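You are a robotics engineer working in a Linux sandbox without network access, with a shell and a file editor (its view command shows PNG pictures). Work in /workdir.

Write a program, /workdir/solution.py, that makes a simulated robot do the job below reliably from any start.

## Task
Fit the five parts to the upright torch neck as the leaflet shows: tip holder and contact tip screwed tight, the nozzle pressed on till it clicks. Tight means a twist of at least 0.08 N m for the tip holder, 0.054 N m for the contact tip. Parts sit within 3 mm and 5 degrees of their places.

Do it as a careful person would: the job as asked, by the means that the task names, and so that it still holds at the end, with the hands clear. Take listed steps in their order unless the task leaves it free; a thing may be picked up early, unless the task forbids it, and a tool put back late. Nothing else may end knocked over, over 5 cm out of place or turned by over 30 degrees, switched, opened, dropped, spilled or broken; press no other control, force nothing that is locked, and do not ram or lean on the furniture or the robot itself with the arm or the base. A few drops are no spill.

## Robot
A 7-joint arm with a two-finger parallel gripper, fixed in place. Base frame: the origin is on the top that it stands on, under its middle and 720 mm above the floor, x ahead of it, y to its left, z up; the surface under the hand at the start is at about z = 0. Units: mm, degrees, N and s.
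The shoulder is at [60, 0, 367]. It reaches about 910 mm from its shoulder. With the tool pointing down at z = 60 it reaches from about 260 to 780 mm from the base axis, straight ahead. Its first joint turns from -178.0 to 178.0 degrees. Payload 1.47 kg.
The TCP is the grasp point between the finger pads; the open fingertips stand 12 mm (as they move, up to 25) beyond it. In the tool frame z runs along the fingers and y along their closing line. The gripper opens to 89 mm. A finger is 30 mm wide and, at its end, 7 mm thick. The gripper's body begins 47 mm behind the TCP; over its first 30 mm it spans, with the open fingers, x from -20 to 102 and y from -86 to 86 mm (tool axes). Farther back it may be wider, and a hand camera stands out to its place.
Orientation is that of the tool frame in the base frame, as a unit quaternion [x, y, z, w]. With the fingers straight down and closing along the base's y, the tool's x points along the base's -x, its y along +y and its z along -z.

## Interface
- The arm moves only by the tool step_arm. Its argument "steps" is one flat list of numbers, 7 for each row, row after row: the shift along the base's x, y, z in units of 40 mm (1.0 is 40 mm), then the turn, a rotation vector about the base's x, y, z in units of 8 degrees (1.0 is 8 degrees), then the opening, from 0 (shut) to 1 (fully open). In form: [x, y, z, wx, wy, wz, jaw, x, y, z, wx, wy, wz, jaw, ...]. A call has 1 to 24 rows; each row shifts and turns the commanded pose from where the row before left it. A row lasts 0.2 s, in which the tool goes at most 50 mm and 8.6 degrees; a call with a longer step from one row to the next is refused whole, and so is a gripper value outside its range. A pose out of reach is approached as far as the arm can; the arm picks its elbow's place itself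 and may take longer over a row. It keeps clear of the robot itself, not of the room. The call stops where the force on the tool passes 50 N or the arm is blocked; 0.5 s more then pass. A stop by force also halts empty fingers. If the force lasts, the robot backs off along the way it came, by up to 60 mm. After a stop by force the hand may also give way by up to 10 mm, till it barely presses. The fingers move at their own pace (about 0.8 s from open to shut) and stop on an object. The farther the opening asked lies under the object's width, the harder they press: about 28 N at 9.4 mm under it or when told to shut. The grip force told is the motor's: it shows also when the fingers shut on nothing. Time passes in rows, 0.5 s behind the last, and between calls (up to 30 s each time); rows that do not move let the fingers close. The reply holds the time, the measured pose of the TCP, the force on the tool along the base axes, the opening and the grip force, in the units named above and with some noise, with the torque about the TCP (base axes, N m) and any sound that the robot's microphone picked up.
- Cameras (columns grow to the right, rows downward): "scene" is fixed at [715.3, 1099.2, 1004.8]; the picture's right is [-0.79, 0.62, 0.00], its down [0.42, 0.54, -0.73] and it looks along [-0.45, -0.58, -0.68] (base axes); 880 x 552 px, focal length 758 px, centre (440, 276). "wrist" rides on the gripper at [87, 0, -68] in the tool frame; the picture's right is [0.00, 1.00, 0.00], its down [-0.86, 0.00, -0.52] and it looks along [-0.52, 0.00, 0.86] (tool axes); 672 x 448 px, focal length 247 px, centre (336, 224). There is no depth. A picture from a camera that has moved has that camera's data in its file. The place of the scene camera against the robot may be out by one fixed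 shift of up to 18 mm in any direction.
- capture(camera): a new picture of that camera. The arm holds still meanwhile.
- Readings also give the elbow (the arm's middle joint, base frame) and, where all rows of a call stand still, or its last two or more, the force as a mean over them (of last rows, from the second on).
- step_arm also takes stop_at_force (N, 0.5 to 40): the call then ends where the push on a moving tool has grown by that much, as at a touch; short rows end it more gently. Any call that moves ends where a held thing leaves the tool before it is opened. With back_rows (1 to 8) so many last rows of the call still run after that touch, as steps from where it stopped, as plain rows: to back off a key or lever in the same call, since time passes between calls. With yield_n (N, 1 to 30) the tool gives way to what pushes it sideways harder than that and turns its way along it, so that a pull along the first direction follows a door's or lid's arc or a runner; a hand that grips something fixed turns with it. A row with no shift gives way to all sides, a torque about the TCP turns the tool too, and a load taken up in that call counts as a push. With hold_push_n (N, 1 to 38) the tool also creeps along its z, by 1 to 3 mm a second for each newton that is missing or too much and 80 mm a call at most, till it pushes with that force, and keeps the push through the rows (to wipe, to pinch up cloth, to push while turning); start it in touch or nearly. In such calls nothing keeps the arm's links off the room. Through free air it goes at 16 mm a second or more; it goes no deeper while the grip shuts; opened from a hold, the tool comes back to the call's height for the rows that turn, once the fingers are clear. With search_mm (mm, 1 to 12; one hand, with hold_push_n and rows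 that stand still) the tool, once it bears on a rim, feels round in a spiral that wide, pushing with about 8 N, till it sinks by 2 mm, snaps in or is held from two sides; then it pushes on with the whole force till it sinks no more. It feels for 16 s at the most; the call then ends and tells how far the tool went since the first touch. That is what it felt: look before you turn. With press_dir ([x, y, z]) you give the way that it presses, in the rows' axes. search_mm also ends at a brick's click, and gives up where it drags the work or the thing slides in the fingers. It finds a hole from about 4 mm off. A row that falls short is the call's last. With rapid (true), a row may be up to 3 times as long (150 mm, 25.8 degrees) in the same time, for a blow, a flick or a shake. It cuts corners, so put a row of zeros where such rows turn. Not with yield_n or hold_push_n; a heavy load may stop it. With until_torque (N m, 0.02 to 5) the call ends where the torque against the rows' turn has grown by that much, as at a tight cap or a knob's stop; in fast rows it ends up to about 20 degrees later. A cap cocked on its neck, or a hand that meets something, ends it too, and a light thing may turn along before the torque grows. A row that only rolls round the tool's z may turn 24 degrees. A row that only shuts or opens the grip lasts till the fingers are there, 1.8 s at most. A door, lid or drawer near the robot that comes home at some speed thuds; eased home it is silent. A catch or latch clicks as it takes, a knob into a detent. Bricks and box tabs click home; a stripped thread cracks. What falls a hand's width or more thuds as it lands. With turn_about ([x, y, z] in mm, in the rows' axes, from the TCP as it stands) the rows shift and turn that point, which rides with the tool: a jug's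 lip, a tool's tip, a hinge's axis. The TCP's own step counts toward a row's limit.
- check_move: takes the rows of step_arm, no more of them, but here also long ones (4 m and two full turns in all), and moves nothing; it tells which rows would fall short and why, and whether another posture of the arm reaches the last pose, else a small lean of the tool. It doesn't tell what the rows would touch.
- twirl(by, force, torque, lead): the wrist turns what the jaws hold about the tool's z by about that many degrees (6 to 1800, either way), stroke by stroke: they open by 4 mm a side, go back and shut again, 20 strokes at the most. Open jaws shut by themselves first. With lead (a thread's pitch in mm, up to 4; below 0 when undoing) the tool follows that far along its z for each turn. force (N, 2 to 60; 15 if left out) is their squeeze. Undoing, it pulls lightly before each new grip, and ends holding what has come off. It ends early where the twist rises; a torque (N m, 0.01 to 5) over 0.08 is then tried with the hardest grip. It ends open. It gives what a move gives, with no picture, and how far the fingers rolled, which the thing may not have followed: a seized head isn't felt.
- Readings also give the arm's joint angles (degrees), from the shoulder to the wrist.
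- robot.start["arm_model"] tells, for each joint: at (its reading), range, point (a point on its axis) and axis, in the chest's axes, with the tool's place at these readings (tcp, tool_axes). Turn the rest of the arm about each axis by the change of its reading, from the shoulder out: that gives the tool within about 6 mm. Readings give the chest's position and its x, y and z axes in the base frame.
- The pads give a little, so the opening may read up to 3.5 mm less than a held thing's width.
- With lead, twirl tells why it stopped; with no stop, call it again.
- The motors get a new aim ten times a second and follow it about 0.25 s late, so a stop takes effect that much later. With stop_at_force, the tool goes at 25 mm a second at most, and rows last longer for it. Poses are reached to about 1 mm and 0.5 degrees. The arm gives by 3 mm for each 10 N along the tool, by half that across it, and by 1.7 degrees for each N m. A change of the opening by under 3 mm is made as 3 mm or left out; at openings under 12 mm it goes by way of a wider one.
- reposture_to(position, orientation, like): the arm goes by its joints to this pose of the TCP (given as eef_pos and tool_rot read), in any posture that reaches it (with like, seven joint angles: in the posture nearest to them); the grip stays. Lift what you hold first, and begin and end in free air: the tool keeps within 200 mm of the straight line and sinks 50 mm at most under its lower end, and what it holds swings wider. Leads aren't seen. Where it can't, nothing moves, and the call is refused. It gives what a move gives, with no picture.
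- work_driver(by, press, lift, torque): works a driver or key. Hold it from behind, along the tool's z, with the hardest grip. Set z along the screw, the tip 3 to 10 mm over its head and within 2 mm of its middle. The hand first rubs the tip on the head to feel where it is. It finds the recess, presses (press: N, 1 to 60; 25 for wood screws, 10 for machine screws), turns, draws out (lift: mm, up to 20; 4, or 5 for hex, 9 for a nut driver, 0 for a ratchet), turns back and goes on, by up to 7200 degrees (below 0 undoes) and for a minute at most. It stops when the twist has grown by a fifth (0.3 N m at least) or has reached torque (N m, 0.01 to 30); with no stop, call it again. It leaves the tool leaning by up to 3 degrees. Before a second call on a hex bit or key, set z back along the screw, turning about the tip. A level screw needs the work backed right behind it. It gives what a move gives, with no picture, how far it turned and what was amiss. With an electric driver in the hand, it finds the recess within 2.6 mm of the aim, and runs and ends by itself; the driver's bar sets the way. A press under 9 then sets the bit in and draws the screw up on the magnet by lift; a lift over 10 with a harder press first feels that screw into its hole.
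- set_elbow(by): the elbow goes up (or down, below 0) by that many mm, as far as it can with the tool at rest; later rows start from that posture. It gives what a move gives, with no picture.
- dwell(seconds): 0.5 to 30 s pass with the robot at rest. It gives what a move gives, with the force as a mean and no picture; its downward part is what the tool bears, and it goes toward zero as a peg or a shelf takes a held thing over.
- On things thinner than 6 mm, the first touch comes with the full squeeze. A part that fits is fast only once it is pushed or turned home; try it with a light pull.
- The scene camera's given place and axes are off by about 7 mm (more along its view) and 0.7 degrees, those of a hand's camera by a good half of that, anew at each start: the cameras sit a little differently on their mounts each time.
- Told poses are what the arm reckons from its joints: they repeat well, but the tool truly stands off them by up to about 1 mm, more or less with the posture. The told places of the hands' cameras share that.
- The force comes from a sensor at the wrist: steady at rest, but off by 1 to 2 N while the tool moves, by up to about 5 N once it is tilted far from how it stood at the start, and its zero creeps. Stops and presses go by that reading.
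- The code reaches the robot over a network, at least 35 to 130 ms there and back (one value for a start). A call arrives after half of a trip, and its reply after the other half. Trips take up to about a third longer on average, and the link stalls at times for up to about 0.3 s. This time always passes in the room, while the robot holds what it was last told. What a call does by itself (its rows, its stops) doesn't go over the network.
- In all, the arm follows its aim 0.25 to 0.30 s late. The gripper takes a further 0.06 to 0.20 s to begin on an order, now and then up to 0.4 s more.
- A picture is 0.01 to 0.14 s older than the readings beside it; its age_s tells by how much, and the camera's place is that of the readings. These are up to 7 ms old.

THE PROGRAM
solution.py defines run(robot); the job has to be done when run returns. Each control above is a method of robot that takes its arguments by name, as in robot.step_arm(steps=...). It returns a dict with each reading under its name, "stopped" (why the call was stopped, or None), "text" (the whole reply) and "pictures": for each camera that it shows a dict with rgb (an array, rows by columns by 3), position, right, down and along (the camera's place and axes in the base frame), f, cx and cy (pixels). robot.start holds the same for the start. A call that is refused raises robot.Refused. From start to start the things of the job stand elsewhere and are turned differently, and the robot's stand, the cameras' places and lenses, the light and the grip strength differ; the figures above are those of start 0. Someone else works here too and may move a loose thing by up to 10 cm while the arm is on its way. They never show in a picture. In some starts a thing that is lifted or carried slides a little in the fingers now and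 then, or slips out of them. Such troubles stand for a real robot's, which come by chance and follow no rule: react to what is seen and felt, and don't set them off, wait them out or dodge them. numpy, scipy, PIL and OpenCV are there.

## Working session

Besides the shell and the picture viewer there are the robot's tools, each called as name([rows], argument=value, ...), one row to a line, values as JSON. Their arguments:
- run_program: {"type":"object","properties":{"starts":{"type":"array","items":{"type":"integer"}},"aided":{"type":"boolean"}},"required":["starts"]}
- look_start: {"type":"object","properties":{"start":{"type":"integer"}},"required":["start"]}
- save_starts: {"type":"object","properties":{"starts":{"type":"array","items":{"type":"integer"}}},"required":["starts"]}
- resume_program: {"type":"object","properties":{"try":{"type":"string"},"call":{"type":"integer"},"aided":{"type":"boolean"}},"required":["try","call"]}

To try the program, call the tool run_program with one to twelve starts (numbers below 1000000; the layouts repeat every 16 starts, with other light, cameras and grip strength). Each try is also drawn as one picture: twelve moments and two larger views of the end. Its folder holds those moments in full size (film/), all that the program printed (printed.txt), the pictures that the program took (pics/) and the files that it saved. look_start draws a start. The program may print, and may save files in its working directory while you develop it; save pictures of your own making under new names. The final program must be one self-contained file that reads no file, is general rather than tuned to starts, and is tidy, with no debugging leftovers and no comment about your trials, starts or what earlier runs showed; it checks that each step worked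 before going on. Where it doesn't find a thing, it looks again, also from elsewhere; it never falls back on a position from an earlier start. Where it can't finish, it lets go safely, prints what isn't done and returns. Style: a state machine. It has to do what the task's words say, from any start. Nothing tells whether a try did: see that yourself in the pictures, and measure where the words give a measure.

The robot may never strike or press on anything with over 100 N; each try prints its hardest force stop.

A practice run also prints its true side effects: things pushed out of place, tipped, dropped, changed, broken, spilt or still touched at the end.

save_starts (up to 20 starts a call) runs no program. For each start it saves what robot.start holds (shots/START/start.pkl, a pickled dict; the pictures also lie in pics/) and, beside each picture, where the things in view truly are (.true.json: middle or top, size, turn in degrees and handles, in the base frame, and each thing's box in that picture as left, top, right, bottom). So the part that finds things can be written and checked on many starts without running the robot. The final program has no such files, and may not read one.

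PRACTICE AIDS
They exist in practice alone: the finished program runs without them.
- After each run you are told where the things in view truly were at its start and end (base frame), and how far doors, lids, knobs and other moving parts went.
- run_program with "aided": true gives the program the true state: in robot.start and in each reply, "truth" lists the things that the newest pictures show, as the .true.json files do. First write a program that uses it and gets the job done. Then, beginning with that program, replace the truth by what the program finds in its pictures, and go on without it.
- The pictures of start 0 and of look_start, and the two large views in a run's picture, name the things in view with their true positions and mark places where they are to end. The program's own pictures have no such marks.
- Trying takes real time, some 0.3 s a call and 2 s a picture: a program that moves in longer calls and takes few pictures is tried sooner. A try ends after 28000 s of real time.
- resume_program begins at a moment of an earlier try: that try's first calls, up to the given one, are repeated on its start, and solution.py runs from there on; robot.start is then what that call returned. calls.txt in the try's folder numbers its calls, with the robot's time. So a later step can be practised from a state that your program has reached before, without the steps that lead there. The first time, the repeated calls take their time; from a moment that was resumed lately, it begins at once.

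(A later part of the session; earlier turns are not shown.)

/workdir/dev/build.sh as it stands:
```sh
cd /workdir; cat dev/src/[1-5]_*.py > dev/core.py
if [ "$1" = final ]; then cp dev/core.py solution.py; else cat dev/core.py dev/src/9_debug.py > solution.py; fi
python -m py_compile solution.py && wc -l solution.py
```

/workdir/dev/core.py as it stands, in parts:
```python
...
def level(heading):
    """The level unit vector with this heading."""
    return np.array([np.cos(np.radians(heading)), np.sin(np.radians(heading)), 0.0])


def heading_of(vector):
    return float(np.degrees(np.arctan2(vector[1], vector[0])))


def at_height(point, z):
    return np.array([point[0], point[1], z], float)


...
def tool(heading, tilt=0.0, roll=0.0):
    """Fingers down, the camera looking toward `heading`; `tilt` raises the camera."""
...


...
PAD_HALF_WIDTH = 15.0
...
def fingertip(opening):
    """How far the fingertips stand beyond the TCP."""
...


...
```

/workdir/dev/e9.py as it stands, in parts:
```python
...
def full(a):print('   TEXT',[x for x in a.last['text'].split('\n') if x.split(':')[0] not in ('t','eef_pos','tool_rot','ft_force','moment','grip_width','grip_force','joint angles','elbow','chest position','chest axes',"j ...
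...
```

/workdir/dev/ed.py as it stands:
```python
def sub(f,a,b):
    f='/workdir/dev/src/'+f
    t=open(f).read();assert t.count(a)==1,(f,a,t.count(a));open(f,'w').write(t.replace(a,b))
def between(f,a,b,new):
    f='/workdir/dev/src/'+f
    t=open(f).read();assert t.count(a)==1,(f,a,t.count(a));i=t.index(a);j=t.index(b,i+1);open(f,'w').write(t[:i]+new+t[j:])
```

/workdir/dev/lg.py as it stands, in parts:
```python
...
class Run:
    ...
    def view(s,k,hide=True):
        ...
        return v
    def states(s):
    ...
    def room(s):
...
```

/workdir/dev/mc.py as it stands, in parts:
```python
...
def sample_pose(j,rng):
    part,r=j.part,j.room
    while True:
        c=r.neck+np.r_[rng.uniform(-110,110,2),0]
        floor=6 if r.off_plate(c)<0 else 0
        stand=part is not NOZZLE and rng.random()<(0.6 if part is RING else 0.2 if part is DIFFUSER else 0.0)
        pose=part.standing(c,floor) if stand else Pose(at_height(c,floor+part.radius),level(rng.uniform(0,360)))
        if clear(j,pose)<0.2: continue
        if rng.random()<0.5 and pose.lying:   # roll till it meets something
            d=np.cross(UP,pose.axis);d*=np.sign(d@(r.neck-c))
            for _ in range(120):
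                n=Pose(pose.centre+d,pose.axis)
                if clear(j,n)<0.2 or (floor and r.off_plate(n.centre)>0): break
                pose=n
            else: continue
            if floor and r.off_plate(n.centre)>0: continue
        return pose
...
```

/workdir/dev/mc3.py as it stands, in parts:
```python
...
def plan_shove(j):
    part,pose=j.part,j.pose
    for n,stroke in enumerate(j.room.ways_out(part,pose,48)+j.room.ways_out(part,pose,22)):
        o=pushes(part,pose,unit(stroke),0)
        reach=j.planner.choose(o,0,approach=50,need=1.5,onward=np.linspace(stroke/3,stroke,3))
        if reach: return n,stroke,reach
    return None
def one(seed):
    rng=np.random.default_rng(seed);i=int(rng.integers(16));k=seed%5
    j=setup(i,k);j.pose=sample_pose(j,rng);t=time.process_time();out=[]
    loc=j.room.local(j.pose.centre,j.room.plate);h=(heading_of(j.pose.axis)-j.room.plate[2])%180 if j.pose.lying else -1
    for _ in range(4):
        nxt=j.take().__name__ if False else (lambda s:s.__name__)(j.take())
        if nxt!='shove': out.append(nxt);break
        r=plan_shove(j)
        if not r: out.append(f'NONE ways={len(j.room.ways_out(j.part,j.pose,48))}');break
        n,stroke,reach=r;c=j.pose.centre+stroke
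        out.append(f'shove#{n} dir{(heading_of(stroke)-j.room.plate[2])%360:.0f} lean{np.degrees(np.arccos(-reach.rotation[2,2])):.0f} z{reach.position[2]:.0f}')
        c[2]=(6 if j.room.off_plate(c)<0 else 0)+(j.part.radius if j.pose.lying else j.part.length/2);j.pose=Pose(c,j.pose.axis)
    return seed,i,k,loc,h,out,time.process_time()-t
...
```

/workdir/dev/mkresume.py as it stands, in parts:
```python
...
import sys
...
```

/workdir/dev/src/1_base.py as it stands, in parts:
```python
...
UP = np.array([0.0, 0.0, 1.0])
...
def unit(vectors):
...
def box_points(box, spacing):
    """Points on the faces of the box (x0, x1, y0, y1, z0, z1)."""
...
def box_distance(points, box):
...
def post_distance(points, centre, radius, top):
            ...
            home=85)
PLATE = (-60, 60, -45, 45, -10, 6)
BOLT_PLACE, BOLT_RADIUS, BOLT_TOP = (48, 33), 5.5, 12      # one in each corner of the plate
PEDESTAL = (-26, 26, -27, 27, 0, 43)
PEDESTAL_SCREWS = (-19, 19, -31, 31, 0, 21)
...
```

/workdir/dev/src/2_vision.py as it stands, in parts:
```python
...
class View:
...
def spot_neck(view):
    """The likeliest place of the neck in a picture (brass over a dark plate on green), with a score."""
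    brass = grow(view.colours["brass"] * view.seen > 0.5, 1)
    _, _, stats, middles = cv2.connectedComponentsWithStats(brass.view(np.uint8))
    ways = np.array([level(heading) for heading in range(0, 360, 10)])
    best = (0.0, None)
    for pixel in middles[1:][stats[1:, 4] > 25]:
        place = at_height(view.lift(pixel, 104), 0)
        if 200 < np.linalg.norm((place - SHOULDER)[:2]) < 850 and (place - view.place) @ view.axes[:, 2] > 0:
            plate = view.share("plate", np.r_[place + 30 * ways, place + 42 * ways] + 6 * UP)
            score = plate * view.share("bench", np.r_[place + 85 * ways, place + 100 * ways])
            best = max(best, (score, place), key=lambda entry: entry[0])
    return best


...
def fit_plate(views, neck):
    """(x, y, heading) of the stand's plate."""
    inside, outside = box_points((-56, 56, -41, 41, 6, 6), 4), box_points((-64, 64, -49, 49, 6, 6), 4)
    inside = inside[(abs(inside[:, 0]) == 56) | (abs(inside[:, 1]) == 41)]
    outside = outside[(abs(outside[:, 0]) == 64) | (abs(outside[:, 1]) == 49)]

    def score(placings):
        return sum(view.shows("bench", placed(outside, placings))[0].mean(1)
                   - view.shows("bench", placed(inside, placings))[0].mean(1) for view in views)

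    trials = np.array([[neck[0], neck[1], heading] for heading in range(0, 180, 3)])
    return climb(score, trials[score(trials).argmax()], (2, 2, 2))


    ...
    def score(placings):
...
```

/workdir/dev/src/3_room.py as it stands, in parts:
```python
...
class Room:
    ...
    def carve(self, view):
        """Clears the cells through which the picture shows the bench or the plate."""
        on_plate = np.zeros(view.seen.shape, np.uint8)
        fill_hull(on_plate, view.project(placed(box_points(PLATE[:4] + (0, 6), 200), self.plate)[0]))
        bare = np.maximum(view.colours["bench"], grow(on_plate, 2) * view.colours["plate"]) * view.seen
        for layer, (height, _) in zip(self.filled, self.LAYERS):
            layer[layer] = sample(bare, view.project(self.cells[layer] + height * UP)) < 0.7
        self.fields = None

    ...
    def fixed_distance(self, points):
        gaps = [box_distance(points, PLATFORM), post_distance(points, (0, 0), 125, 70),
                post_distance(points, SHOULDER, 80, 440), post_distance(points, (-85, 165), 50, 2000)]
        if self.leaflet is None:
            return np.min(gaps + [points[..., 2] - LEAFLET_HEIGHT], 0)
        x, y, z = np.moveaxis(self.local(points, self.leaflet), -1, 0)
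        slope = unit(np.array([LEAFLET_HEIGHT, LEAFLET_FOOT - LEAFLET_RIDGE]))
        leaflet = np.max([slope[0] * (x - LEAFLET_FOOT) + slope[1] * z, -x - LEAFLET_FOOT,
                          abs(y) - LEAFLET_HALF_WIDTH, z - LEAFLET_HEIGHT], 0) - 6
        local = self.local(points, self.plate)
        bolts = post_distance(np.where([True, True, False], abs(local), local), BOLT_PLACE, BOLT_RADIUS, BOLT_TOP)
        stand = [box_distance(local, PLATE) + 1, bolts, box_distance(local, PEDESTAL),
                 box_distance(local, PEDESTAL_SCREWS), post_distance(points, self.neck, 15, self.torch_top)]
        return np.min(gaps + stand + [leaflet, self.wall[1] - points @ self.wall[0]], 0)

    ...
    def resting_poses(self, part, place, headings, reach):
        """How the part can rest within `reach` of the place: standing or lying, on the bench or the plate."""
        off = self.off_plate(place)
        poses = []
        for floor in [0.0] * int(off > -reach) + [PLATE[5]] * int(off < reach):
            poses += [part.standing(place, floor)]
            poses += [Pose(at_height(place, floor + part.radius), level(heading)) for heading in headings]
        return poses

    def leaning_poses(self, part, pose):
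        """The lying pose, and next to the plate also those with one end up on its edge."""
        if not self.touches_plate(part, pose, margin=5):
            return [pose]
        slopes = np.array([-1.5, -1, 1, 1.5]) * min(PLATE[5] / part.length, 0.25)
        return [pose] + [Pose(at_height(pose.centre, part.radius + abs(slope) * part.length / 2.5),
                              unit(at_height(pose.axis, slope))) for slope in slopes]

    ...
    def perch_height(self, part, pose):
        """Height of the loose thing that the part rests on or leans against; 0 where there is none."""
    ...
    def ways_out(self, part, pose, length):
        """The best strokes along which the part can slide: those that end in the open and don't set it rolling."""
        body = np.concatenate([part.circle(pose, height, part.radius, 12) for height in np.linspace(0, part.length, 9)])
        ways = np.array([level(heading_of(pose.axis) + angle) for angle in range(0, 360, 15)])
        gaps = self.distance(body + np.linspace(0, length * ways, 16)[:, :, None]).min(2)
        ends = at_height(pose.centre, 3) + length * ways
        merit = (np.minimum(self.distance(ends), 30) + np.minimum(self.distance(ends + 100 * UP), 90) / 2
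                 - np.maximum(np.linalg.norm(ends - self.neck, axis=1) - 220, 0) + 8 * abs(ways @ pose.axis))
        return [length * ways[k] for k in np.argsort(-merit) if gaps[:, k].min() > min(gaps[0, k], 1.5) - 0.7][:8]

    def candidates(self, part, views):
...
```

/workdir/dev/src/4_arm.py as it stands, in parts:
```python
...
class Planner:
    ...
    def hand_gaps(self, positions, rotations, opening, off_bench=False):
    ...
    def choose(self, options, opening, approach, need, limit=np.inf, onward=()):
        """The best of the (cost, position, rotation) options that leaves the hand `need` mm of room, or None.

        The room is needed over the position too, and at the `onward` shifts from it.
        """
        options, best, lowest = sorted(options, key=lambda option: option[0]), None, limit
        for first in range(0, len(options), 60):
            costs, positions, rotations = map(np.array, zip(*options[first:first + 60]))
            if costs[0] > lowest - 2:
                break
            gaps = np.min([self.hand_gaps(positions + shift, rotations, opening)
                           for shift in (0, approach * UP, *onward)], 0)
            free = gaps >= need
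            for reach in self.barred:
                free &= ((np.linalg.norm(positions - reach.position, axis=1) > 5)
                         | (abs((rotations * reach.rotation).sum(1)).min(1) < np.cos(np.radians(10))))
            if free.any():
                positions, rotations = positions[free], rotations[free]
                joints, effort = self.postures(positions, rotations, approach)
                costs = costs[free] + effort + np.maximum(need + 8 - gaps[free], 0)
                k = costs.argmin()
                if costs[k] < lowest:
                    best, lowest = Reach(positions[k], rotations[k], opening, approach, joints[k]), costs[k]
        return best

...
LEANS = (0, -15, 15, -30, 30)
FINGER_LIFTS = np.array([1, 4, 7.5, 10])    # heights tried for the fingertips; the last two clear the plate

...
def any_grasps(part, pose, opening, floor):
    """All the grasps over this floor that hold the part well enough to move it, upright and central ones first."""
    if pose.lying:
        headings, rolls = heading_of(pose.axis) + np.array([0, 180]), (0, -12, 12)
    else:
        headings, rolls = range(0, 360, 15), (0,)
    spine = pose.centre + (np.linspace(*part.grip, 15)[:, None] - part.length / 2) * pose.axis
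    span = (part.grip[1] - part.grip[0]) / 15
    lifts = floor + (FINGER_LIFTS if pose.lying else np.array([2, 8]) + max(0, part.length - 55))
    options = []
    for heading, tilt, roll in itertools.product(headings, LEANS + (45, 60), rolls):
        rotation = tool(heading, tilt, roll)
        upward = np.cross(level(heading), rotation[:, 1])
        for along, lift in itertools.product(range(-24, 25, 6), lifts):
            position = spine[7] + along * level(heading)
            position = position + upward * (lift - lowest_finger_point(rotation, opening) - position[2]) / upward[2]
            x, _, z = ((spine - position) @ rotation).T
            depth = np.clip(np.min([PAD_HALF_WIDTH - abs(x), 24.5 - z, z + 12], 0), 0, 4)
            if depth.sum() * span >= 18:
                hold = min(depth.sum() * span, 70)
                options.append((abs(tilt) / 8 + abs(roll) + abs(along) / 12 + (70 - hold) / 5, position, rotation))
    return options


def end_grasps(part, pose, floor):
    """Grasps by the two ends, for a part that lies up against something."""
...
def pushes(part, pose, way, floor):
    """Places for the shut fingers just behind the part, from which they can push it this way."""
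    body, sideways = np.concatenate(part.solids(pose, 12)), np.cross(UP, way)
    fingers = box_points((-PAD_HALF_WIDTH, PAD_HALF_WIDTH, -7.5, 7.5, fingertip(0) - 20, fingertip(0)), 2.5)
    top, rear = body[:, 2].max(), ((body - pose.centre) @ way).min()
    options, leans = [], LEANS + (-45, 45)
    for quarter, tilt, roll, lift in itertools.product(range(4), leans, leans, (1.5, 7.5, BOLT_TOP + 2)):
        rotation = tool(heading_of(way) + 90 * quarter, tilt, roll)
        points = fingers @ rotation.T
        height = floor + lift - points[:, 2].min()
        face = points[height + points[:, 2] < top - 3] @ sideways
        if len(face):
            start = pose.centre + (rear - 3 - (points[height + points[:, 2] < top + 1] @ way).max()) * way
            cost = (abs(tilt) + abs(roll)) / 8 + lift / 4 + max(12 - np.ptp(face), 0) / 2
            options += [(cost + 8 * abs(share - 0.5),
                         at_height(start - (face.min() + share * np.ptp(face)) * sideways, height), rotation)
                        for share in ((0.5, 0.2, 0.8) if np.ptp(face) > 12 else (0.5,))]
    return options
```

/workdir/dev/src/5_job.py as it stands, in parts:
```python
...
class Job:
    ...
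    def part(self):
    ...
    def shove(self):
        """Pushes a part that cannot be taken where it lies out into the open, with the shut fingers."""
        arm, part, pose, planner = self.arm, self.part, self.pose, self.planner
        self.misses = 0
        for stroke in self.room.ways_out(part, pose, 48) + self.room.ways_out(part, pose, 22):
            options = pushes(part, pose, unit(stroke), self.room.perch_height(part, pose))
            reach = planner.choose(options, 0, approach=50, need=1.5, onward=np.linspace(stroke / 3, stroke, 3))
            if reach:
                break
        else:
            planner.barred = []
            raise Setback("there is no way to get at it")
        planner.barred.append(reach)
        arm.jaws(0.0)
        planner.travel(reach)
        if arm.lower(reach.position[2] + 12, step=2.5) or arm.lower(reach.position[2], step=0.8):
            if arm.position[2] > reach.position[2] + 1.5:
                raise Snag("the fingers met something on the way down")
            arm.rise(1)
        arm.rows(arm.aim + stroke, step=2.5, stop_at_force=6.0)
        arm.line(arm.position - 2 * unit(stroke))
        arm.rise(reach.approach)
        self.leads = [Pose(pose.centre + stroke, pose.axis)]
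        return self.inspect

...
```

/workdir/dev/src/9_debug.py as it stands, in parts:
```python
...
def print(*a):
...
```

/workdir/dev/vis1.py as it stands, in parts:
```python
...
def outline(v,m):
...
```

View /tmp/a.png

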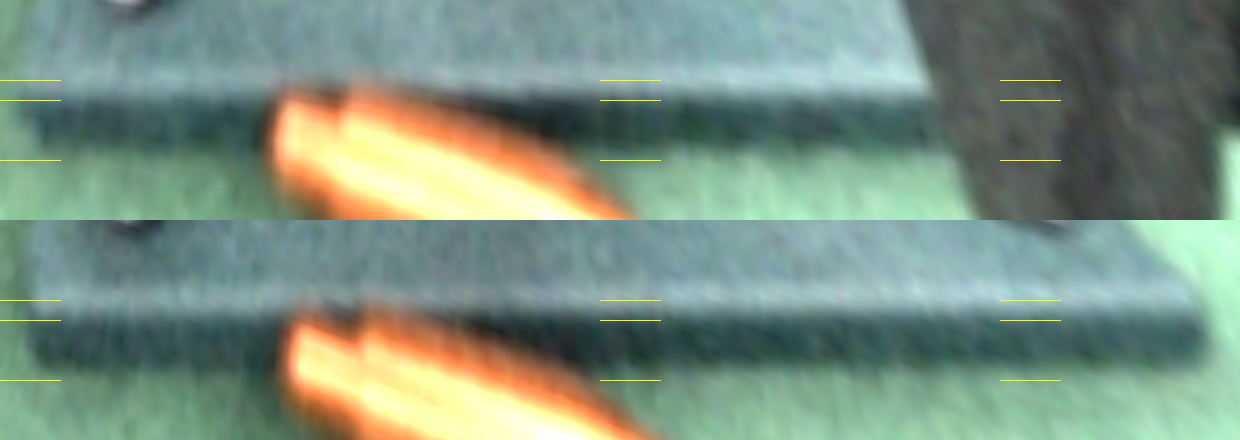

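```bash
cd /workdir/dev; grep -n "\b6\b" src/[1-5]*.py | grep -i "plate\|UP\|box_points" ; python - <<'EOF'
from ed import *
sub('1_base.py','PLATE = (-60, 60, -45, 45, -10, 6)','PLATE_TOP = 8.0\nPLATE = (-60, 60, -45, 45, -10, PLATE_TOP)')
sub('2_vision.py','place + 42 * ways] + 6 * UP)','place + 42 * ways] + PLATE_TOP * UP)')
between('2_vision.py','    inside, outside = box_points((-56','    def score(placings):','''    def outline(margin):
        x, y = PLATE[1] + margin, PLATE[3] + margin
        points = box_points((-x, x, -y, y, PLATE_TOP, PLATE_TOP), 4)
        return points[(abs(points[:, 0]) == x) | (abs(points[:, 1]) == y)]

    inside, outside = np.r_[outline(-4), outline(-1)], np.r_[outline(4), outline(1)]

''')
sub('3_room.py','box_points(PLATE[:4] + (0, 6), 200)','box_points(PLATE[:4] + (0, PLATE_TOP), 200)')
sub('3_room.py','[PLATE[5]] * int','[PLATE_TOP] * int')
sub('3_room.py','min(PLATE[5] / part.length, 0.25)','min(PLATE_TOP / part.length, 0.3)')
sub('3_room.py','''        stand = [box_distance(local, PLATE) + 1, bolts, box_distance(local, PEDESTAL),
                 box_distance(local, PEDESTAL_SCREWS), post_distance(points, self.neck, 15, self.torch_top)]
''','''        stand = [box_distance(local, box) for box in (PLATE, PEDESTAL, PEDESTAL_SCREWS)]
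        stand += [bolts, post_distance(points, self.neck, 15, self.torch_top)]
''')
sub('4_arm.py','FINGER_LIFTS = np.array([1, 4, 7.5, 10])    # heights tried for the fingertips; the last two clear the plate',
    'FINGER_LIFTS = np.array([1, 4, PLATE_TOP + 1.6, BOLT_TOP + 1])      # heights to try for the fingertips')
sub('4_arm.py','np.array([2, 8]) + max','np.array([2, PLATE_TOP + 2.6]) + max')
sub('4_arm.py','(1.5, 7.5, BOLT_TOP + 2)):','(1.5, PLATE_TOP + 2, BOLT_TOP + 2)):')
sub('4_arm.py','''        if len(face):
''','''        overhang = max(-rotation[:, 2] @ way, 0)
        if len(face) and overhang < 0.55:
''')
sub('4_arm.py','''+ lift / 4 + max(12 - np.ptp(face), 0) / 2''','''+ lift / 4 + max(12 - np.ptp(face), 0) / 2 + 8 * overhang''')
between('5_job.py','        for stroke in self.room.ways_out(part, pose, 48)','        else:\n            planner.barred','''        long, short = (self.room.ways_out(part, pose, length) for length in (48, 22))
        for stroke, limit in [(stroke, 25) for stroke in long] + [(stroke, np.inf) for stroke in long + short]:
            options = pushes(part, pose, unit(stroke), self.room.perch_height(part, pose))
            reach = planner.choose(options, 0, 50, need=1.5, limit=limit, onward=np.linspace(stroke / 3, stroke, 3))
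            if reach:
                break
''')
for f in ('mc.py','mc3.py'):
    t=open(f).read().replace('floor=6 if','floor=8 if').replace('(6 if j.room','(8 if j.room').replace('<0.2','<-0.01')
    t=t.replace('''    for n,stroke in enumerate(j.room.ways_out(part,pose,48)+j.room.ways_out(part,pose,22)):''','''    long,short=j.room.ways_out(part,pose,48),j.room.ways_out(part,pose,22)
    for n,(stroke,limit) in enumerate([(s,25) for s in long]+[(s,np.inf) for s in long+short]):''').replace('need=1.5,','need=1.5,limit=limit,')
    open(f,'w').write(t)
EOF
sh build.sh; awk 'length>120 {print FILENAME":"FNR": "$0}' src/[1-5]*.py
cat > g5.py <<'EOF'
from lg import *
for d in sorted(glob.glob('/workdir/runs/040*')):
    r=Run(os.path.basename(d));caps=[k for st,p,c in r.states() if st=='measure_room' for k in c]
    p=fit_plate([r.view(k) for k in caps],r.neck);print(r.plate,p,(p-r.neck)[:2])
EOF
python g5.py; OMP_NUM_THREADS=1 OPENBLAS_NUM_THREADS=1 timeout 500 python mc3.py 'range(500)' 2>/dev/null
```

```text
src/1_base.py:159:PLATE = (-60, 60, -45, 45, -10, 6)
src/2_vision.py:210:    poses = [Pose(pose.centre + up / sight[2] * sight, axis) for up in range(6, 22, 3) for axis in axes]
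src/2_vision.py:296:    radii, upright = np.arange(2, 7.6, 0.5), Pose(pose.centre, UP)
src/2_vision.py:319:            plate = view.share("plate", np.r_[place + 30 * ways, place + 42 * ways] + 6 * UP)
src/2_vision.py:348:    inside, outside = box_points((-56, 56, -41, 41, 6, 6), 4), box_points((-64, 64, -49, 49, 6, 6), 4)
src/3_room.py:46:        fill_hull(on_plate, view.project(placed(box_points(PLATE[:4] + (0, 6), 200), self.plate)[0]))
1872 solution.py
[252.  465.   90.2] [251.2 464.7  90.2] [ 0.2 -0.2]
[252.4 415.   89. ] [251.6 415.   90. ] [0. 0.]
[484.6 202.3   1.5] [484.6 202.1   0.2] [0. 0.]
[340.  345.4  45.2] [341.2 344.9  45.2] [0.  0.2]
[ 486.1 -200.1  133. ] [ 486.1 -200.3  135. ] [ 0.2 -0.2]
[ 485.8 -197.5   -1. ] [ 484.8 -197.7   -0.2] [0. 0.]
[434.2 222.4  44. ] [434.7 221.6  45.2] [-0.8  0. ]
[434.2 252.3   1. ] [434.5 252.1   0. ] [0. 0.]
3 12 contact tip [67.2 -0.4  5.9] 80 ['NONE ways=8'] 18s
83 11 contact tip [ 48.4 -53.    5.9] 167 ['NONE ways=8'] 18s
98 5 contact tip [-67.7  -2.7   5.9] 77 ['NONE ways=8'] 18s
110 9 insulating ring [46.5 -5.2 14. ] -1 ['shove#6 dir57 lean33 z37', 'carry_to_torch'] 14s
111 7 tip holder [ 3.5 54.8  7.9] 6 ['shove#3 dir171 lean33 z40', 'shove#0 dir6 lean33 z40', 'move_aside'] 6s
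125 7 insulating ring [24.7 83.7 14. ] 169 ['shove#0 dir349 lean30 z43', 'roll_over'] 3s
138 10 contact tip [ 31.2 -29.   13.9] 73 ['shove#1 dir253 lean41 z39', 'move_aside'] 4s
165 9 insulating ring [39.2  6.5 22. ] 36 ['shove#21 dir291 lean30 z35', 'move_aside'] 46s
173 13 contact tip [31.4 63.8  5.9] 138 ['shove#3 dir18 lean15 z27', 'roll_over'] 3s
218 9 contact tip [-61.9  53.2   5.9] 169 ['shove#0 dir19 lean41 z30', 'shove#8 dir19 lean47 z30', 'move_aside'] 7s
243 14 contact tip [71.3 15.4  5.9] 60 ['shove#3 dir75 lean33 z31', 'roll_over'] 3s
248 8 contact tip [  1.6 -58.5   5.9] 36 ['shove#6 dir201 lean33 z31', 'move_aside'] 5s
251 1 tip holder [ 22.6 -55.6   7.9] 172 ['shove#2 dir337 lean15 z35', 'move_aside'] 4s
288 3 contact tip [56.  54.6  5.9] 20 ['shove#2 dir5 lean15 z27', 'roll_over'] 2s
291 0 tip holder [38.4 -0.9 15.9] 107 ['shove#18 dir92 lean30 z39', 'move_aside'] 39s
298 7 contact tip [-74.8  -1.1   5.9] 135 ['shove#4 dir240 lean21 z30', 'roll_over'] 4s
303 6 contact tip [34.1 61.6  5.9] 116 ['shove#6 dir41 lean21 z30', 'roll_over'] 5s
331 1 tip holder [20.2 54.7  7.9] 9 ['shove#3 dir24 lean15 z35', 'roll_over'] 4s
338 8 contact tip [-39.9 -58.4   5.9] 40 ['shove#4 dir190 lean15 z27', 'roll_over'] 4s
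343 0 contact tip [-36.9  54.2   5.9] 21 ['shove#0 dir171 lean60 z26', 'roll_over'] 1s
383 4 contact tip [68.   9.1  5.9] 79 ['NONE ways=8'] 17s
393 10 contact tip [-52.5  52.6   5.9] 169 ['shove#0 dir169 lean47 z26', 'move_aside'] 1s
398 14 contact tip [-74.8 -15.9   5.9] 116 ['shove#3 dir251 lean21 z30', 'roll_over'] 3s
416 10 tip holder [ 36.  -11.   15.9] 96 ['shove#3 dir276 lean33 z37', 'move_aside'] 10s
453 11 contact tip [ -3.  -54.1   5.9] 161 ['NONE ways=8'] 16s
472 4 gas diffuser [ 40.5 -13.2  19. ] 111 ['shove#4 dir51 lean33 z37', 'move_aside'] 13s
473 5 contact tip [-36.2  56.5   5.9] 151 ['shove#2 dir166 lean33 z31', 'move_aside'] 2s
483 3 contact tip [-33.5  23.2  13.9] 73 ['shove#3 dir88 lean30 z35', 'move_aside'] 7s
```

```bash
cd /workdir/dev; python - <<'EOF'
from ed import *
between('4_arm.py','def end_grasps(part, pose, floor):','def pushes(','''def end_grasps(part, pose, floor):
    """Grasps by the two ends, for a part that lies up against something."""
    ends = pose.centre + np.outer((-0.5, 0.5), part.length * pose.axis)
    corners = np.array([[x, 0, fingertip(part.length)] for x in (-PAD_HALF_WIDTH, PAD_HALF_WIDTH)])
    options = []
    for flip, skew, tilt in itertools.product((-90, 90), (0, -6, 6, -12, 12), LEANS + (-7, 7, -45, 45)):
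        heading = heading_of(pose.axis) + flip + skew
        rotation = tool(heading, tilt)
        for aside, lift in itertools.product(np.arange(-15, 16, 1.5), FINGER_LIFTS[:3]):
            position = at_height(pose.centre + aside * level(heading), floor + lift - (corners @ rotation[2]).min())
            position -= (position[2] - pose.centre[2]) * np.tan(np.radians(tilt)) * level(heading)
            x, _, z = ((ends - position) @ rotation).T
            depth = min(PAD_HALF_WIDTH - abs(x).max(), fingertip(part.length) - z.max())
            if depth > 0.7:
                cost = abs(tilt) / 8 + abs(skew) / 3 + abs(aside) / 4 + lift / 2 + 2 * max(3.5 - depth, 0)
                options.append((cost, position, rotation))
    return options


''')
EOF
sh build.sh;  OMP_NUM_THREADS=1 OPENBLAS_NUM_THREADS=1 timeout 560 python mc3.py 'range(3,1500,5)' 2>/dev/null
```

```text
1876 solution.py
138 10 contact tip [ 31.2 -29.   13.9] 73 ['shove#1 dir253 lean41 z39', 'move_aside'] 10s
218 9 contact tip [-61.9  53.2   5.9] 169 ['shove#0 dir19 lean41 z30', 'shove#8 dir19 lean47 z30', 'move_aside'] 13s
243 14 contact tip [71.3 15.4  5.9] 60 ['shove#3 dir75 lean33 z31', 'roll_over'] 6s
248 8 contact tip [  1.6 -58.5   5.9] 36 ['shove#6 dir201 lean33 z31', 'move_aside'] 8s
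298 7 contact tip [-74.8  -1.1   5.9] 135 ['shove#4 dir240 lean21 z30', 'roll_over'] 6s
303 6 contact tip [34.1 61.6  5.9] 116 ['shove#6 dir41 lean21 z30', 'roll_over'] 7s
338 8 contact tip [-39.9 -58.4   5.9] 40 ['shove#4 dir190 lean15 z27', 'roll_over'] 6s
473 5 contact tip [-36.2  56.5   5.9] 151 ['shove#2 dir166 lean33 z31', 'move_aside'] 5s
483 3 contact tip [-33.5  23.2  13.9] 73 ['shove#3 dir88 lean30 z35', 'move_aside'] 12s
518 4 contact tip [ 33.8 -61.6   5.9] 61 ['shove#6 dir316 lean21 z30', 'roll_over'] 7s
548 5 contact tip [ 13.9 -40.5  13.9] 26 ['NONE ways=8'] 42s
553 10 contact tip [ 24.6 -37.9  13.9] 60 ['shove#4 dir240 lean41 z39', 'move_aside'] 14s
573 11 contact tip [-27.7  57.    5.9] 147 ['shove#3 dir162 lean47 z26', 'roll_over'] 5s
588 1 contact tip [-24.   56.5   5.9] 29 ['NONE ways=8'] 18s
598 1 contact tip [  3.9 -57.9   5.9] 33 ['NONE ways=8'] 18s
638 13 contact tip [37.9 61.9  5.9] 109 ['shove#6 dir4 lean15 z27', 'roll_over'] 7s
663 14 contact tip [ 4.1 57.6  5.9] 33 ['NONE ways=8'] 18s
723 11 contact tip [73.4  0.1  5.9] 129 ['shove#3 dir294 lean33 z31', 'roll_over'] 5s
748 9 contact tip [-14.1 -61.3   5.9] 123 ['shove#6 dir228 lean33 z29', 'roll_over'] 7s
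778 14 contact tip [15.8 56.3  5.9] 27 ['NONE ways=8'] 18s
783 14 contact tip [-51.6 -56.    5.9] 27 ['shove#2 dir192 lean33 z31', 'roll_over'] 4s
808 13 contact tip [-29.7  38.6  13.9] 89 ['shove#4 dir74 lean33 z37', 'roll_over'] 13s
873 4 contact tip [-1.1 61.   5.9] 57 ['shove#7 dir27 lean33 z31', 'move_aside'] 8s
903 12 contact tip [-16.3 -40.9  13.9] 23 ['NONE ways=8'] 42s
908 10 contact tip [52.7 58.5  5.9] 37 ['shove#2 dir22 lean33 z31', 'roll_over'] 5s
928 1 contact tip [-33.2  56.8   5.9] 148 ['shove#1 dir163 lean47 z26', 'roll_over'] 4s
953 13 contact tip [-30.8  39.6  13.9] 174 ['shove#4 dir84 lean30 z35', 'roll_over'] 14s
998 10 contact tip [-40.2  12.6  13.9] 129 ['shove#21 dir249 lean45 z37', 'move_aside'] 44s
1038 7 contact tip [20.1 68.8  5.9] 143 ['shove#3 dir188 lean30 z30', 'shove#2 dir8 lean41 z30', 'shove#5 dir188 lean30 z30', 'shove#2 dir8 lean41 z30'] 19s
1078 14 contact tip [-72.1  18.4   5.9] 123 ['shove#10 dir108 lean33 z31', 'roll_over'] 10s
1108 13 contact tip [ 10.9 -60.7   5.9] 56 ['shove#7 dir206 lean33 z31', 'roll_over'] 8s
1128 9 contact tip [33.1 54.2  5.9] 160 ['shove#2 dir10 lean33 z31', 'roll_over'] 5s
1208 11 contact tip [73.1  3.   5.9] 125 ['shove#4 dir290 lean33 z31', 'roll_over'] 6s
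1213 0 contact tip [14.2 59.6  5.9] 136 ['NONE ways=8'] 20s
1233 3 contact tip [-24.3 -61.8   5.9] 117 ['shove#6 dir222 lean21 z30', 'roll_over'] 8s
1263 9 contact tip [15.  94.   5.9] 85 ['shove#2 dir10 lean33 z31', 'move_aside'] 5s
1273 14 contact tip [-20.  -60.    5.9] 47 ['shove#6 dir197 lean33 z31', 'roll_over'] 8s
1288 0 contact tip [-21.8  56.2   5.9] 153 ['NONE ways=8'] 20s
1293 6 contact tip [72.3  4.5  5.9] 59 ['NONE ways=8'] 20s
1338 5 contact tip [-3.5 58.2  5.9] 147 ['NONE ways=8'] 20s
1343 12 contact tip [ 49.4 -56.4   5.9] 151 ['shove#2 dir346 lean33 z31', 'move_aside'] 5s
1388 10 contact tip [-32.7  -3.6  13.9] 89 ['shove#11 dir89 lean33 z37', 'move_aside'] 29s
1413 5 contact tip [-15.1 -58.8   5.9] 142 ['shove#7 dir202 lean33 z29', 'roll_over'] 8s
1438 1 contact tip [ 73.8 -28.6   5.9] 132 ['shove#4 dir282 lean21 z30', 'roll_over'] 6s
1473 8 contact tip [-18.7  59.6   5.9] 133 ['shove#6 dir163 lean33 z31', 'roll_over'] 7s
1483 7 contact tip [-11.8  68.3   5.9] 84 ['NONE ways=2'] 8s
1488 4 contact tip [-13.6 -62.    5.9] 105 ['shove#7 dir210 lean33 z31', 'roll_over'] 9s
```

```bash
cd /workdir/dev; python - <<'EOF'
from ed import *
sub('3_room.py','''min(gaps[0, k], 1.5) - 0.7][:8]
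''','''min(gaps[0, k], 1.5) - 0.7]
''')
sub('3_room.py','''"""The best strokes along which the part can slide: those that end in the open and don't set it rolling."""''','''"""Strokes along which the part can slide; first those that end in the open and don't set it rolling."""''')
sub('4_arm.py','''            gaps = np.min([self.hand_gaps(positions + shift, rotations, opening)
                           for shift in (0, approach * UP, *onward)], 0)
''','''            gaps = np.full(len(costs), np.inf)
            for shift in (0, approach * UP, *onward):
                if gaps.max() >= need:
                    gaps = np.minimum(gaps, self.hand_gaps(positions + shift, rotations, opening))
''')
EOF
sh build.sh;  OMP_NUM_THREADS=1 OPENBLAS_NUM_THREADS=1 timeout 560 python mc3.py '[548,588,598,663,778,903,1213,1288,1293,1338,1483,1038]' 2>/dev/null
```

```text
1878 solution.py
548 5 contact tip [ 13.9 -40.5  13.9] 26 ['NONE ways=9'] 19s
588 1 contact tip [-24.   56.5   5.9] 29 ['shove#8 dir164 lean47 z26', 'roll_over'] 4s
598 1 contact tip [  3.9 -57.9   5.9] 33 ['shove#8 dir333 lean47 z30', 'roll_over'] 3s
663 14 contact tip [ 4.1 57.6  5.9] 33 ['shove#8 dir18 lean33 z31', 'roll_over'] 4s
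778 14 contact tip [15.8 56.3  5.9] 27 ['shove#9 dir12 lean21 z30', 'move_aside'] 4s
903 12 contact tip [-16.3 -40.9  13.9] 23 ['shove#9 dir188 lean33 z37', 'move_aside'] 8s
1213 0 contact tip [14.2 59.6  5.9] 136 ['shove#10 dir166 lean33 z31', 'move_aside'] 5s
1288 0 contact tip [-21.8  56.2   5.9] 153 ['shove#8 dir168 lean60 z26', 'move_aside'] 4s
1293 6 contact tip [72.3  4.5  5.9] 59 ['shove#10 dir284 lean21 z30', 'move_aside'] 5s
1338 5 contact tip [-3.5 58.2  5.9] 147 ['shove#8 dir162 lean33 z31', 'roll_over'] 4s
1483 7 contact tip [-11.8  68.3   5.9] 84 ['NONE ways=2'] 4s
1038 7 contact tip [20.1 68.8  5.9] 143 ['shove#3 dir188 lean30 z30', 'shove#2 dir8 lean41 z30', 'shove#5 dir188 lean30 z30', 'shove#2 dir8 lean41 z30'] 13s
```

```bash
cd /workdir/dev; sh build.sh; python mkresume.py 040_start24 3
```

```text
1878 solution.py
```

resume_program(try="040_start24", call=370)

```text
start 24: the program ran to its end; ended at 1312 s after 347 calls; force stops 0; side effects: none; picture: runs/042_start24/film.png
truly, at the start (base frame, mm): insulating ring middle [115.0, 392.0, 6.0], turned 114.0 degrees; gas diffuser middle [278.0, 354.0, 10.0], turned -128.0 degrees; tip holder middle [211.0, 317.0, 8.0], turned -161.0 degrees; contact tip middle [162.0, 475.0, 6.0], turned 140.0 degrees; gas nozzle middle [240.0, 730.0, 14.0], turned -139.0 degrees; leaflet middle [-70.0, 542.0, 133.0], turned 103.0 degrees
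truly, at the end (base frame, mm): insulating ring middle [252.0, 465.0, 91.0], turned 170.0 degrees; contact tip middle [252.0, 465.0, 149.0], turned 158.0 degrees; gas nozzle middle [252.0, 465.0, 133.0], turned 24.0 degrees; leaflet middle [-70.0, 542.0, 133.0], turned 103.0 degrees
gas nozzle: it slipped out of the fingers
gas nozzle: it has shifted in the fingers
gas nozzle: it slipped out of the fingers
All five parts are fitted.
```

```bash
cd /workdir/dev; sh build.sh; python mkresume.py 040_start31 3 "self.room.plate=np.array([434.5,252.1,0.])"
```

```text
1878 solution.py
```

resume_program(try="040_start31", call=514)

```text
start 31: the program ran to its end; ended at 1550 s after 380 calls; force stops 0; side effects: none; picture: runs/043_start31/film.png
truly, at the start (base frame, mm): insulating ring middle [487.0, 132.0, 6.0], turned -110.0 degrees; gas diffuser middle [589.0, 217.0, 10.0], turned 89.0 degrees; tip holder middle [352.0, 401.0, 8.0], turned 35.0 degrees; contact tip middle [422.0, 163.0, 6.0], turned 112.0 degrees; gas nozzle middle [537.0, 217.0, 14.0], turned -86.0 degrees; leaflet middle [386.0, -58.0, 133.0], turned -164.0 degrees
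truly, at the end (base frame, mm): insulating ring middle [435.0, 252.0, 91.0], turned -100.0 degrees; contact tip middle [435.0, 252.0, 149.0], turned -32.0 degrees; gas nozzle middle [435.0, 252.0, 133.0], turned -72.0 degrees; leaflet middle [386.0, -58.0, 133.0], turned -164.0 degrees
contact tip: it slipped out of the fingers
gas nozzle: it slipped out of the fingers
gas nozzle: it slipped out of the fingers
gas nozzle: it slipped out of the fingers
gas nozzle: it has shifted in the fingers
All five parts are fitted.
```

```bash
cd /workdir/runs; for r in 042_start24 043_start31; do echo $r; grep -v "picture\|refine\|choose None" $r/debug.txt | awk '/== take/{f=1} f' | head -32 | cut -c1-170; done
```

```text
042_start24
== take contact tip held None truth None
   choose Reach([246.47 646.92  38.49] z[-0.  0. -1.] o28 q[ 74.  58.   0.  69.   0.  53. 125.]) 0.0s
   [22] repo t666.3 [246.5,646.9,88.7] F[-0.4,-0.3,0.0] M-0.01 w60.5 q[74,58,-1,69,1,53,125] like[74,58,0,69,0,53,125]   
   [23] step t667.3 [246.4,646.7,88.3] F[-0.3,-0.3,0.3] M-0.01 w60.1 q[74,58,-1,69,1,53,125]    
   [24] step t669.2 [246.4,646.7,88.3] F[-0.3,-0.1,0.2] M-0.01 w27.4 q[74,58,-1,69,1,53,125]    
   [26] step t670.4 [246.4,646.7,88.3] F[-0.2,-0.1,0.1] M-0.01 w27.4 q[74,58,-1,69,1,53,125]    
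   [27] stepG t674.6 [246.5,647.1,45.9] F[0.2,0.0,0.6] M0.0 w27.4 q[74,63,-1,67,1,50,125]    
   [28] stepG t677.6 [246.4,647.0,36.0] F[0.2,-0.2,0.4] M0.01 w27.4 q[74,64,-1,66,1,50,125]    
   [29] step t679.3 [246.5,647.1,36.2] F[-0.2,0.2,0.7] M0.0 w11.5 q[74,64,-1,66,1,49,125]    
   [30] step t681.1 [246.7,647.6,85.9] F[0.0,-0.2,-0.1] M-0.01 w11.5 q[75,58,-1,68,1,53,125]    
== move_aside contact tip held P([ 0.95  0.   18.7 ] az0.0 el-5.4) truth None
   choose Reach([123.3  561.73  24.61] z[-0.03 -0.09 -1.  ] o28 q[83. 43.  0. 98.  2. 43. 13.]) 0.1s
   [31] step t684.1 [205.3,618.7,79.7] F[0.1,0.0,-0.3] M-0.01 w11.5 q[71,52,7,81,-7,49,92]    
   [32] step t686.4 [164.0,589.0,73.4] F[0.1,0.2,-0.2] M0.01 w11.5 q[67,48,15,91,-15,46,59]    
   [33] step t688.6 [124.5,561.1,68.6] F[0.1,-0.4,-0.2] M-0.01 w11.5 q[63,47,23,98,-22,46,28]    
   [34] repo t690.0 [123.8,562.0,69.6] F[0.1,0.1,-0.2] M-0.01 w11.5 q[84,44,-1,98,3,44,13] like[83,43,0,98,2,43,13]   
   [35] step t691.0 [123.4,562.1,69.4] F[0.0,0.3,-0.4] M0.0 w11.5 q[84,44,-1,98,3,44,13]    
   [36] stepG t694.6 [123.1,561.4,32.1] F[0.0,-0.1,0.1] M0.0 w11.5 q[84,48,0,97,3,40,13]    
   [37] stepG t697.9 [123.5,561.8,26.0] F[0.1,-0.1,0.3] M0.0 w11.5 q[83,49,0,97,3,40,13]   TOUCH 
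   [38] stepG t699.2 [123.4,561.7,26.0] F[0.1,0.0,0.5] M0.0 w11.5 q[83,49,0,97,2,40,13]   TOUCH 
   [39] step t700.9 [123.4,561.7,25.9] F[0.2,-0.2,-0.1] M-0.01 w27.7 q[83,49,0,97,2,40,13]    
   [40] step t702.1 [123.2,561.8,87.7] F[-0.2,0.0,0.1] M-0.01 w27.7 q[83,41,0,99,2,45,13]    
== inspect contact tip held None truth None
   [41] step t703.7 [123.2,561.8,87.7] F[-0.2,-0.2,0.0] M-0.01 w59.8 q[83,41,0,99,2,45,13]    
   choose Reach([122.98 560.94  80.  ] z[-0. -0. -1.] o60 q[ 84.  39.   0. 105.  -0.  36.   4.]) 0.1s
   [42] repo t704.9 [122.8,560.9,79.7] F[-0.1,0.0,0.3] M0.0 w59.8 q[82,39,1,105,-2,36,5] like[84,39,0,105,0,36,4]   
   [43] step t705.9 [122.8,561.0,79.7] F[-0.2,-0.1,0.0] M-0.01 w59.8 q[82,39,1,105,-2,36,5]    
   identify (0.95 P([122.8  560.66   5.9 ] az68.9 el0.0) 2.21) 0.1s
   choose Reach([122.8  560.66  80.  ] z[-0.  0. -1.] o60 q[ 84.  39.   0. 105.   0.  36.  84.]) 0.1s
   [45] repo t708.6 [122.3,560.8,79.6] F[-0.1,-0.7,0.1] M-0.01 w59.8 q[84,39,0,105,0,36,84] like[84,39,0,105,0,36,84]   
   [46] step t709.6 [122.4,560.6,79.7] F[-0.1,-0.6,0.0] M-0.01 w59.8 q[84,39,0,105,0,36,84]    
   identify (0.95 P([122.77 560.73   5.9 ] az68.9 el0.0) 2.67) 0.1s
043_start31
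== take contact tip held None truth None
   choose Reach([413.4  316.57  25.59] z[ 0. -0. -1.] o40 q[ 42.  28.  -0. 127.  -0.  25. -57.]) 0.3s
   [22] repo t891.7 [412.9,316.4,76.3] F[0.4,-0.5,-0.2] M0.0 w59.9 q[41,28,1,127,-1,25,-56] like[42,28,0,127,0,25,-57]   
   [23] step t892.7 [413.1,316.3,76.2] F[0.4,-0.4,-0.1] M0.01 w59.9 q[41,28,1,127,-1,25,-56]    
   [24] step t894.3 [413.1,316.3,76.2] F[0.2,-0.4,-0.2] M0.0 w40.0 q[41,28,1,127,-1,25,-56]    
   [26] step t895.5 [413.9,317.2,76.3] F[0.4,-0.4,-0.3] M0.0 w40.0 q[41,28,1,127,-1,25,-56]    
   [27] stepG t899.7 [413.9,316.9,32.4] F[0.6,-0.4,-0.7] M0.01 w40.0 q[41,35,1,125,-2,20,-56]    
   [28] stepG t902.9 [413.7,316.8,24.1] F[0.3,-0.3,0.5] M0.0 w40.0 q[41,37,1,125,-2,19,-56]   TOUCH 
   [29] stepG t903.7 [413.8,316.9,24.1] F[0.3,-0.4,0.3] M0.01 w40.0 q[41,37,1,125,-2,19,-56]    
   [30] step t905.3 [414.5,317.5,24.7] F[0.5,-0.1,3.0] M0.0 w32.8 q[40,37,1,125,-2,19,-56]    
   [31] step t907.1 [413.0,316.5,73.2] F[0.4,-0.2,-0.8] M0.0 w33.3 q[40,28,2,127,-2,25,-56]    
== move_aside contact tip held P([-10.85  -0.    18.8 ] az90.0 el0.0) truth None
   choose Reach([299.59 356.49  24.69] z[ 0. -0. -1.] o49 q[ 56.  24.  -0. 137.  -0.  19. -73.]) 0.1s
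   [32] step t911.0 [299.3,357.0,69.4] F[0.5,-0.4,-0.8] M0.01 w32.8 q[46,24,9,137,-11,20,-65]    
   [33] step t912.0 [299.5,356.6,69.1] F[0.3,-0.7,-0.9] M0.0 w32.8 q[46,24,9,137,-11,20,-65]    
   [34] stepG t915.6 [299.6,356.3,31.7] F[0.0,-0.7,-0.4] M0.01 w32.8 q[48,31,6,135,-14,14,-63]    
   [35] stepG t919.3 [299.4,356.5,24.7] F[0.2,-0.4,0.5] M0.01 w32.8 q[48,32,6,134,-14,14,-62]   TOUCH 
   [36] stepG t920.5 [299.4,356.6,24.7] F[0.4,-0.5,0.0] M0.0 w32.8 q[48,32,6,134,-14,14,-62]   TOUCH 
   [37] step t921.9 [299.4,356.5,24.6] F[0.4,-0.2,-0.4] M0.01 w49.3 q[48,32,6,134,-14,14,-62]    
   [38] step t923.1 [299.6,356.2,86.2] F[0.5,-0.4,-0.8] M0.01 w49.3 q[44,21,11,137,-11,22,-65]    
== inspect contact tip held None truth None
   [39] step t924.5 [299.6,356.1,86.0] F[0.5,-0.4,-0.7] M0.02 w60.5 q[44,21,11,137,-11,22,-65]    
   choose Reach([306.48 348.13  80.  ] z[ 0. -0. -1.] o60 q[ 55.  22.  -0. 138.  -0.  21. -65.]) 0.1s
   [40] repo t925.6 [306.0,347.9,79.7] F[0.6,-0.5,-0.4] M0.0 w60.5 q[52,22,2,138,-2,21,-64] like[55,22,0,138,0,21,-65]   
   [41] step t926.6 [306.2,348.1,80.0] F[0.4,-0.2,-0.3] M0.01 w60.5 q[52,22,2,138,-2,20,-64]    
   identify (0.98 P([306.31 348.22   5.9 ] az55.6 el0.0) 2.44) 0.1s
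   choose Reach([306.31 348.22  80.  ] z[-0. -0. -1.] o60 q[ 55.  22.   0. 138.   0.  21.  15.]) 0.1s
   [43] repo t929.2 [306.2,347.8,80.8] F[0.5,0.1,-0.5] M0.01 w60.5 q[54,22,0,138,0,21,15] like[55,22,0,138,0,21,15]   
   [44] step t930.2 [306.2,347.9,80.8] F[0.4,0.0,-0.7] M0.0 w60.5 q[54,22,0,138,0,21,15]    
   identify (0.98 P([306.4  348.25   5.9 ] az55.7 el0.0) 1.64) 0.2s
== take contact tip held None truth None
   choose Reach([310.17 353.78  29.42] z[-0.17 -0.26 -0.95] o30 q[ 55.  31.  -0. 118.  -0.  48.  -1.]) 0.0s
```

```bash
cd /workdir && sh dev/build.sh && wc -l solution.py dev/src/*.py && ls
```

```text
1878 solution.py
  1878 solution.py
   275 dev/src/1_base.py
   386 dev/src/2_vision.py
   193 dev/src/3_room.py
   404 dev/src/4_arm.py
   551 dev/src/5_job.py
    69 dev/src/9_debug.py
  3756 total
__pycache__
dev
pics
runs
shots
solution.py
start0
```

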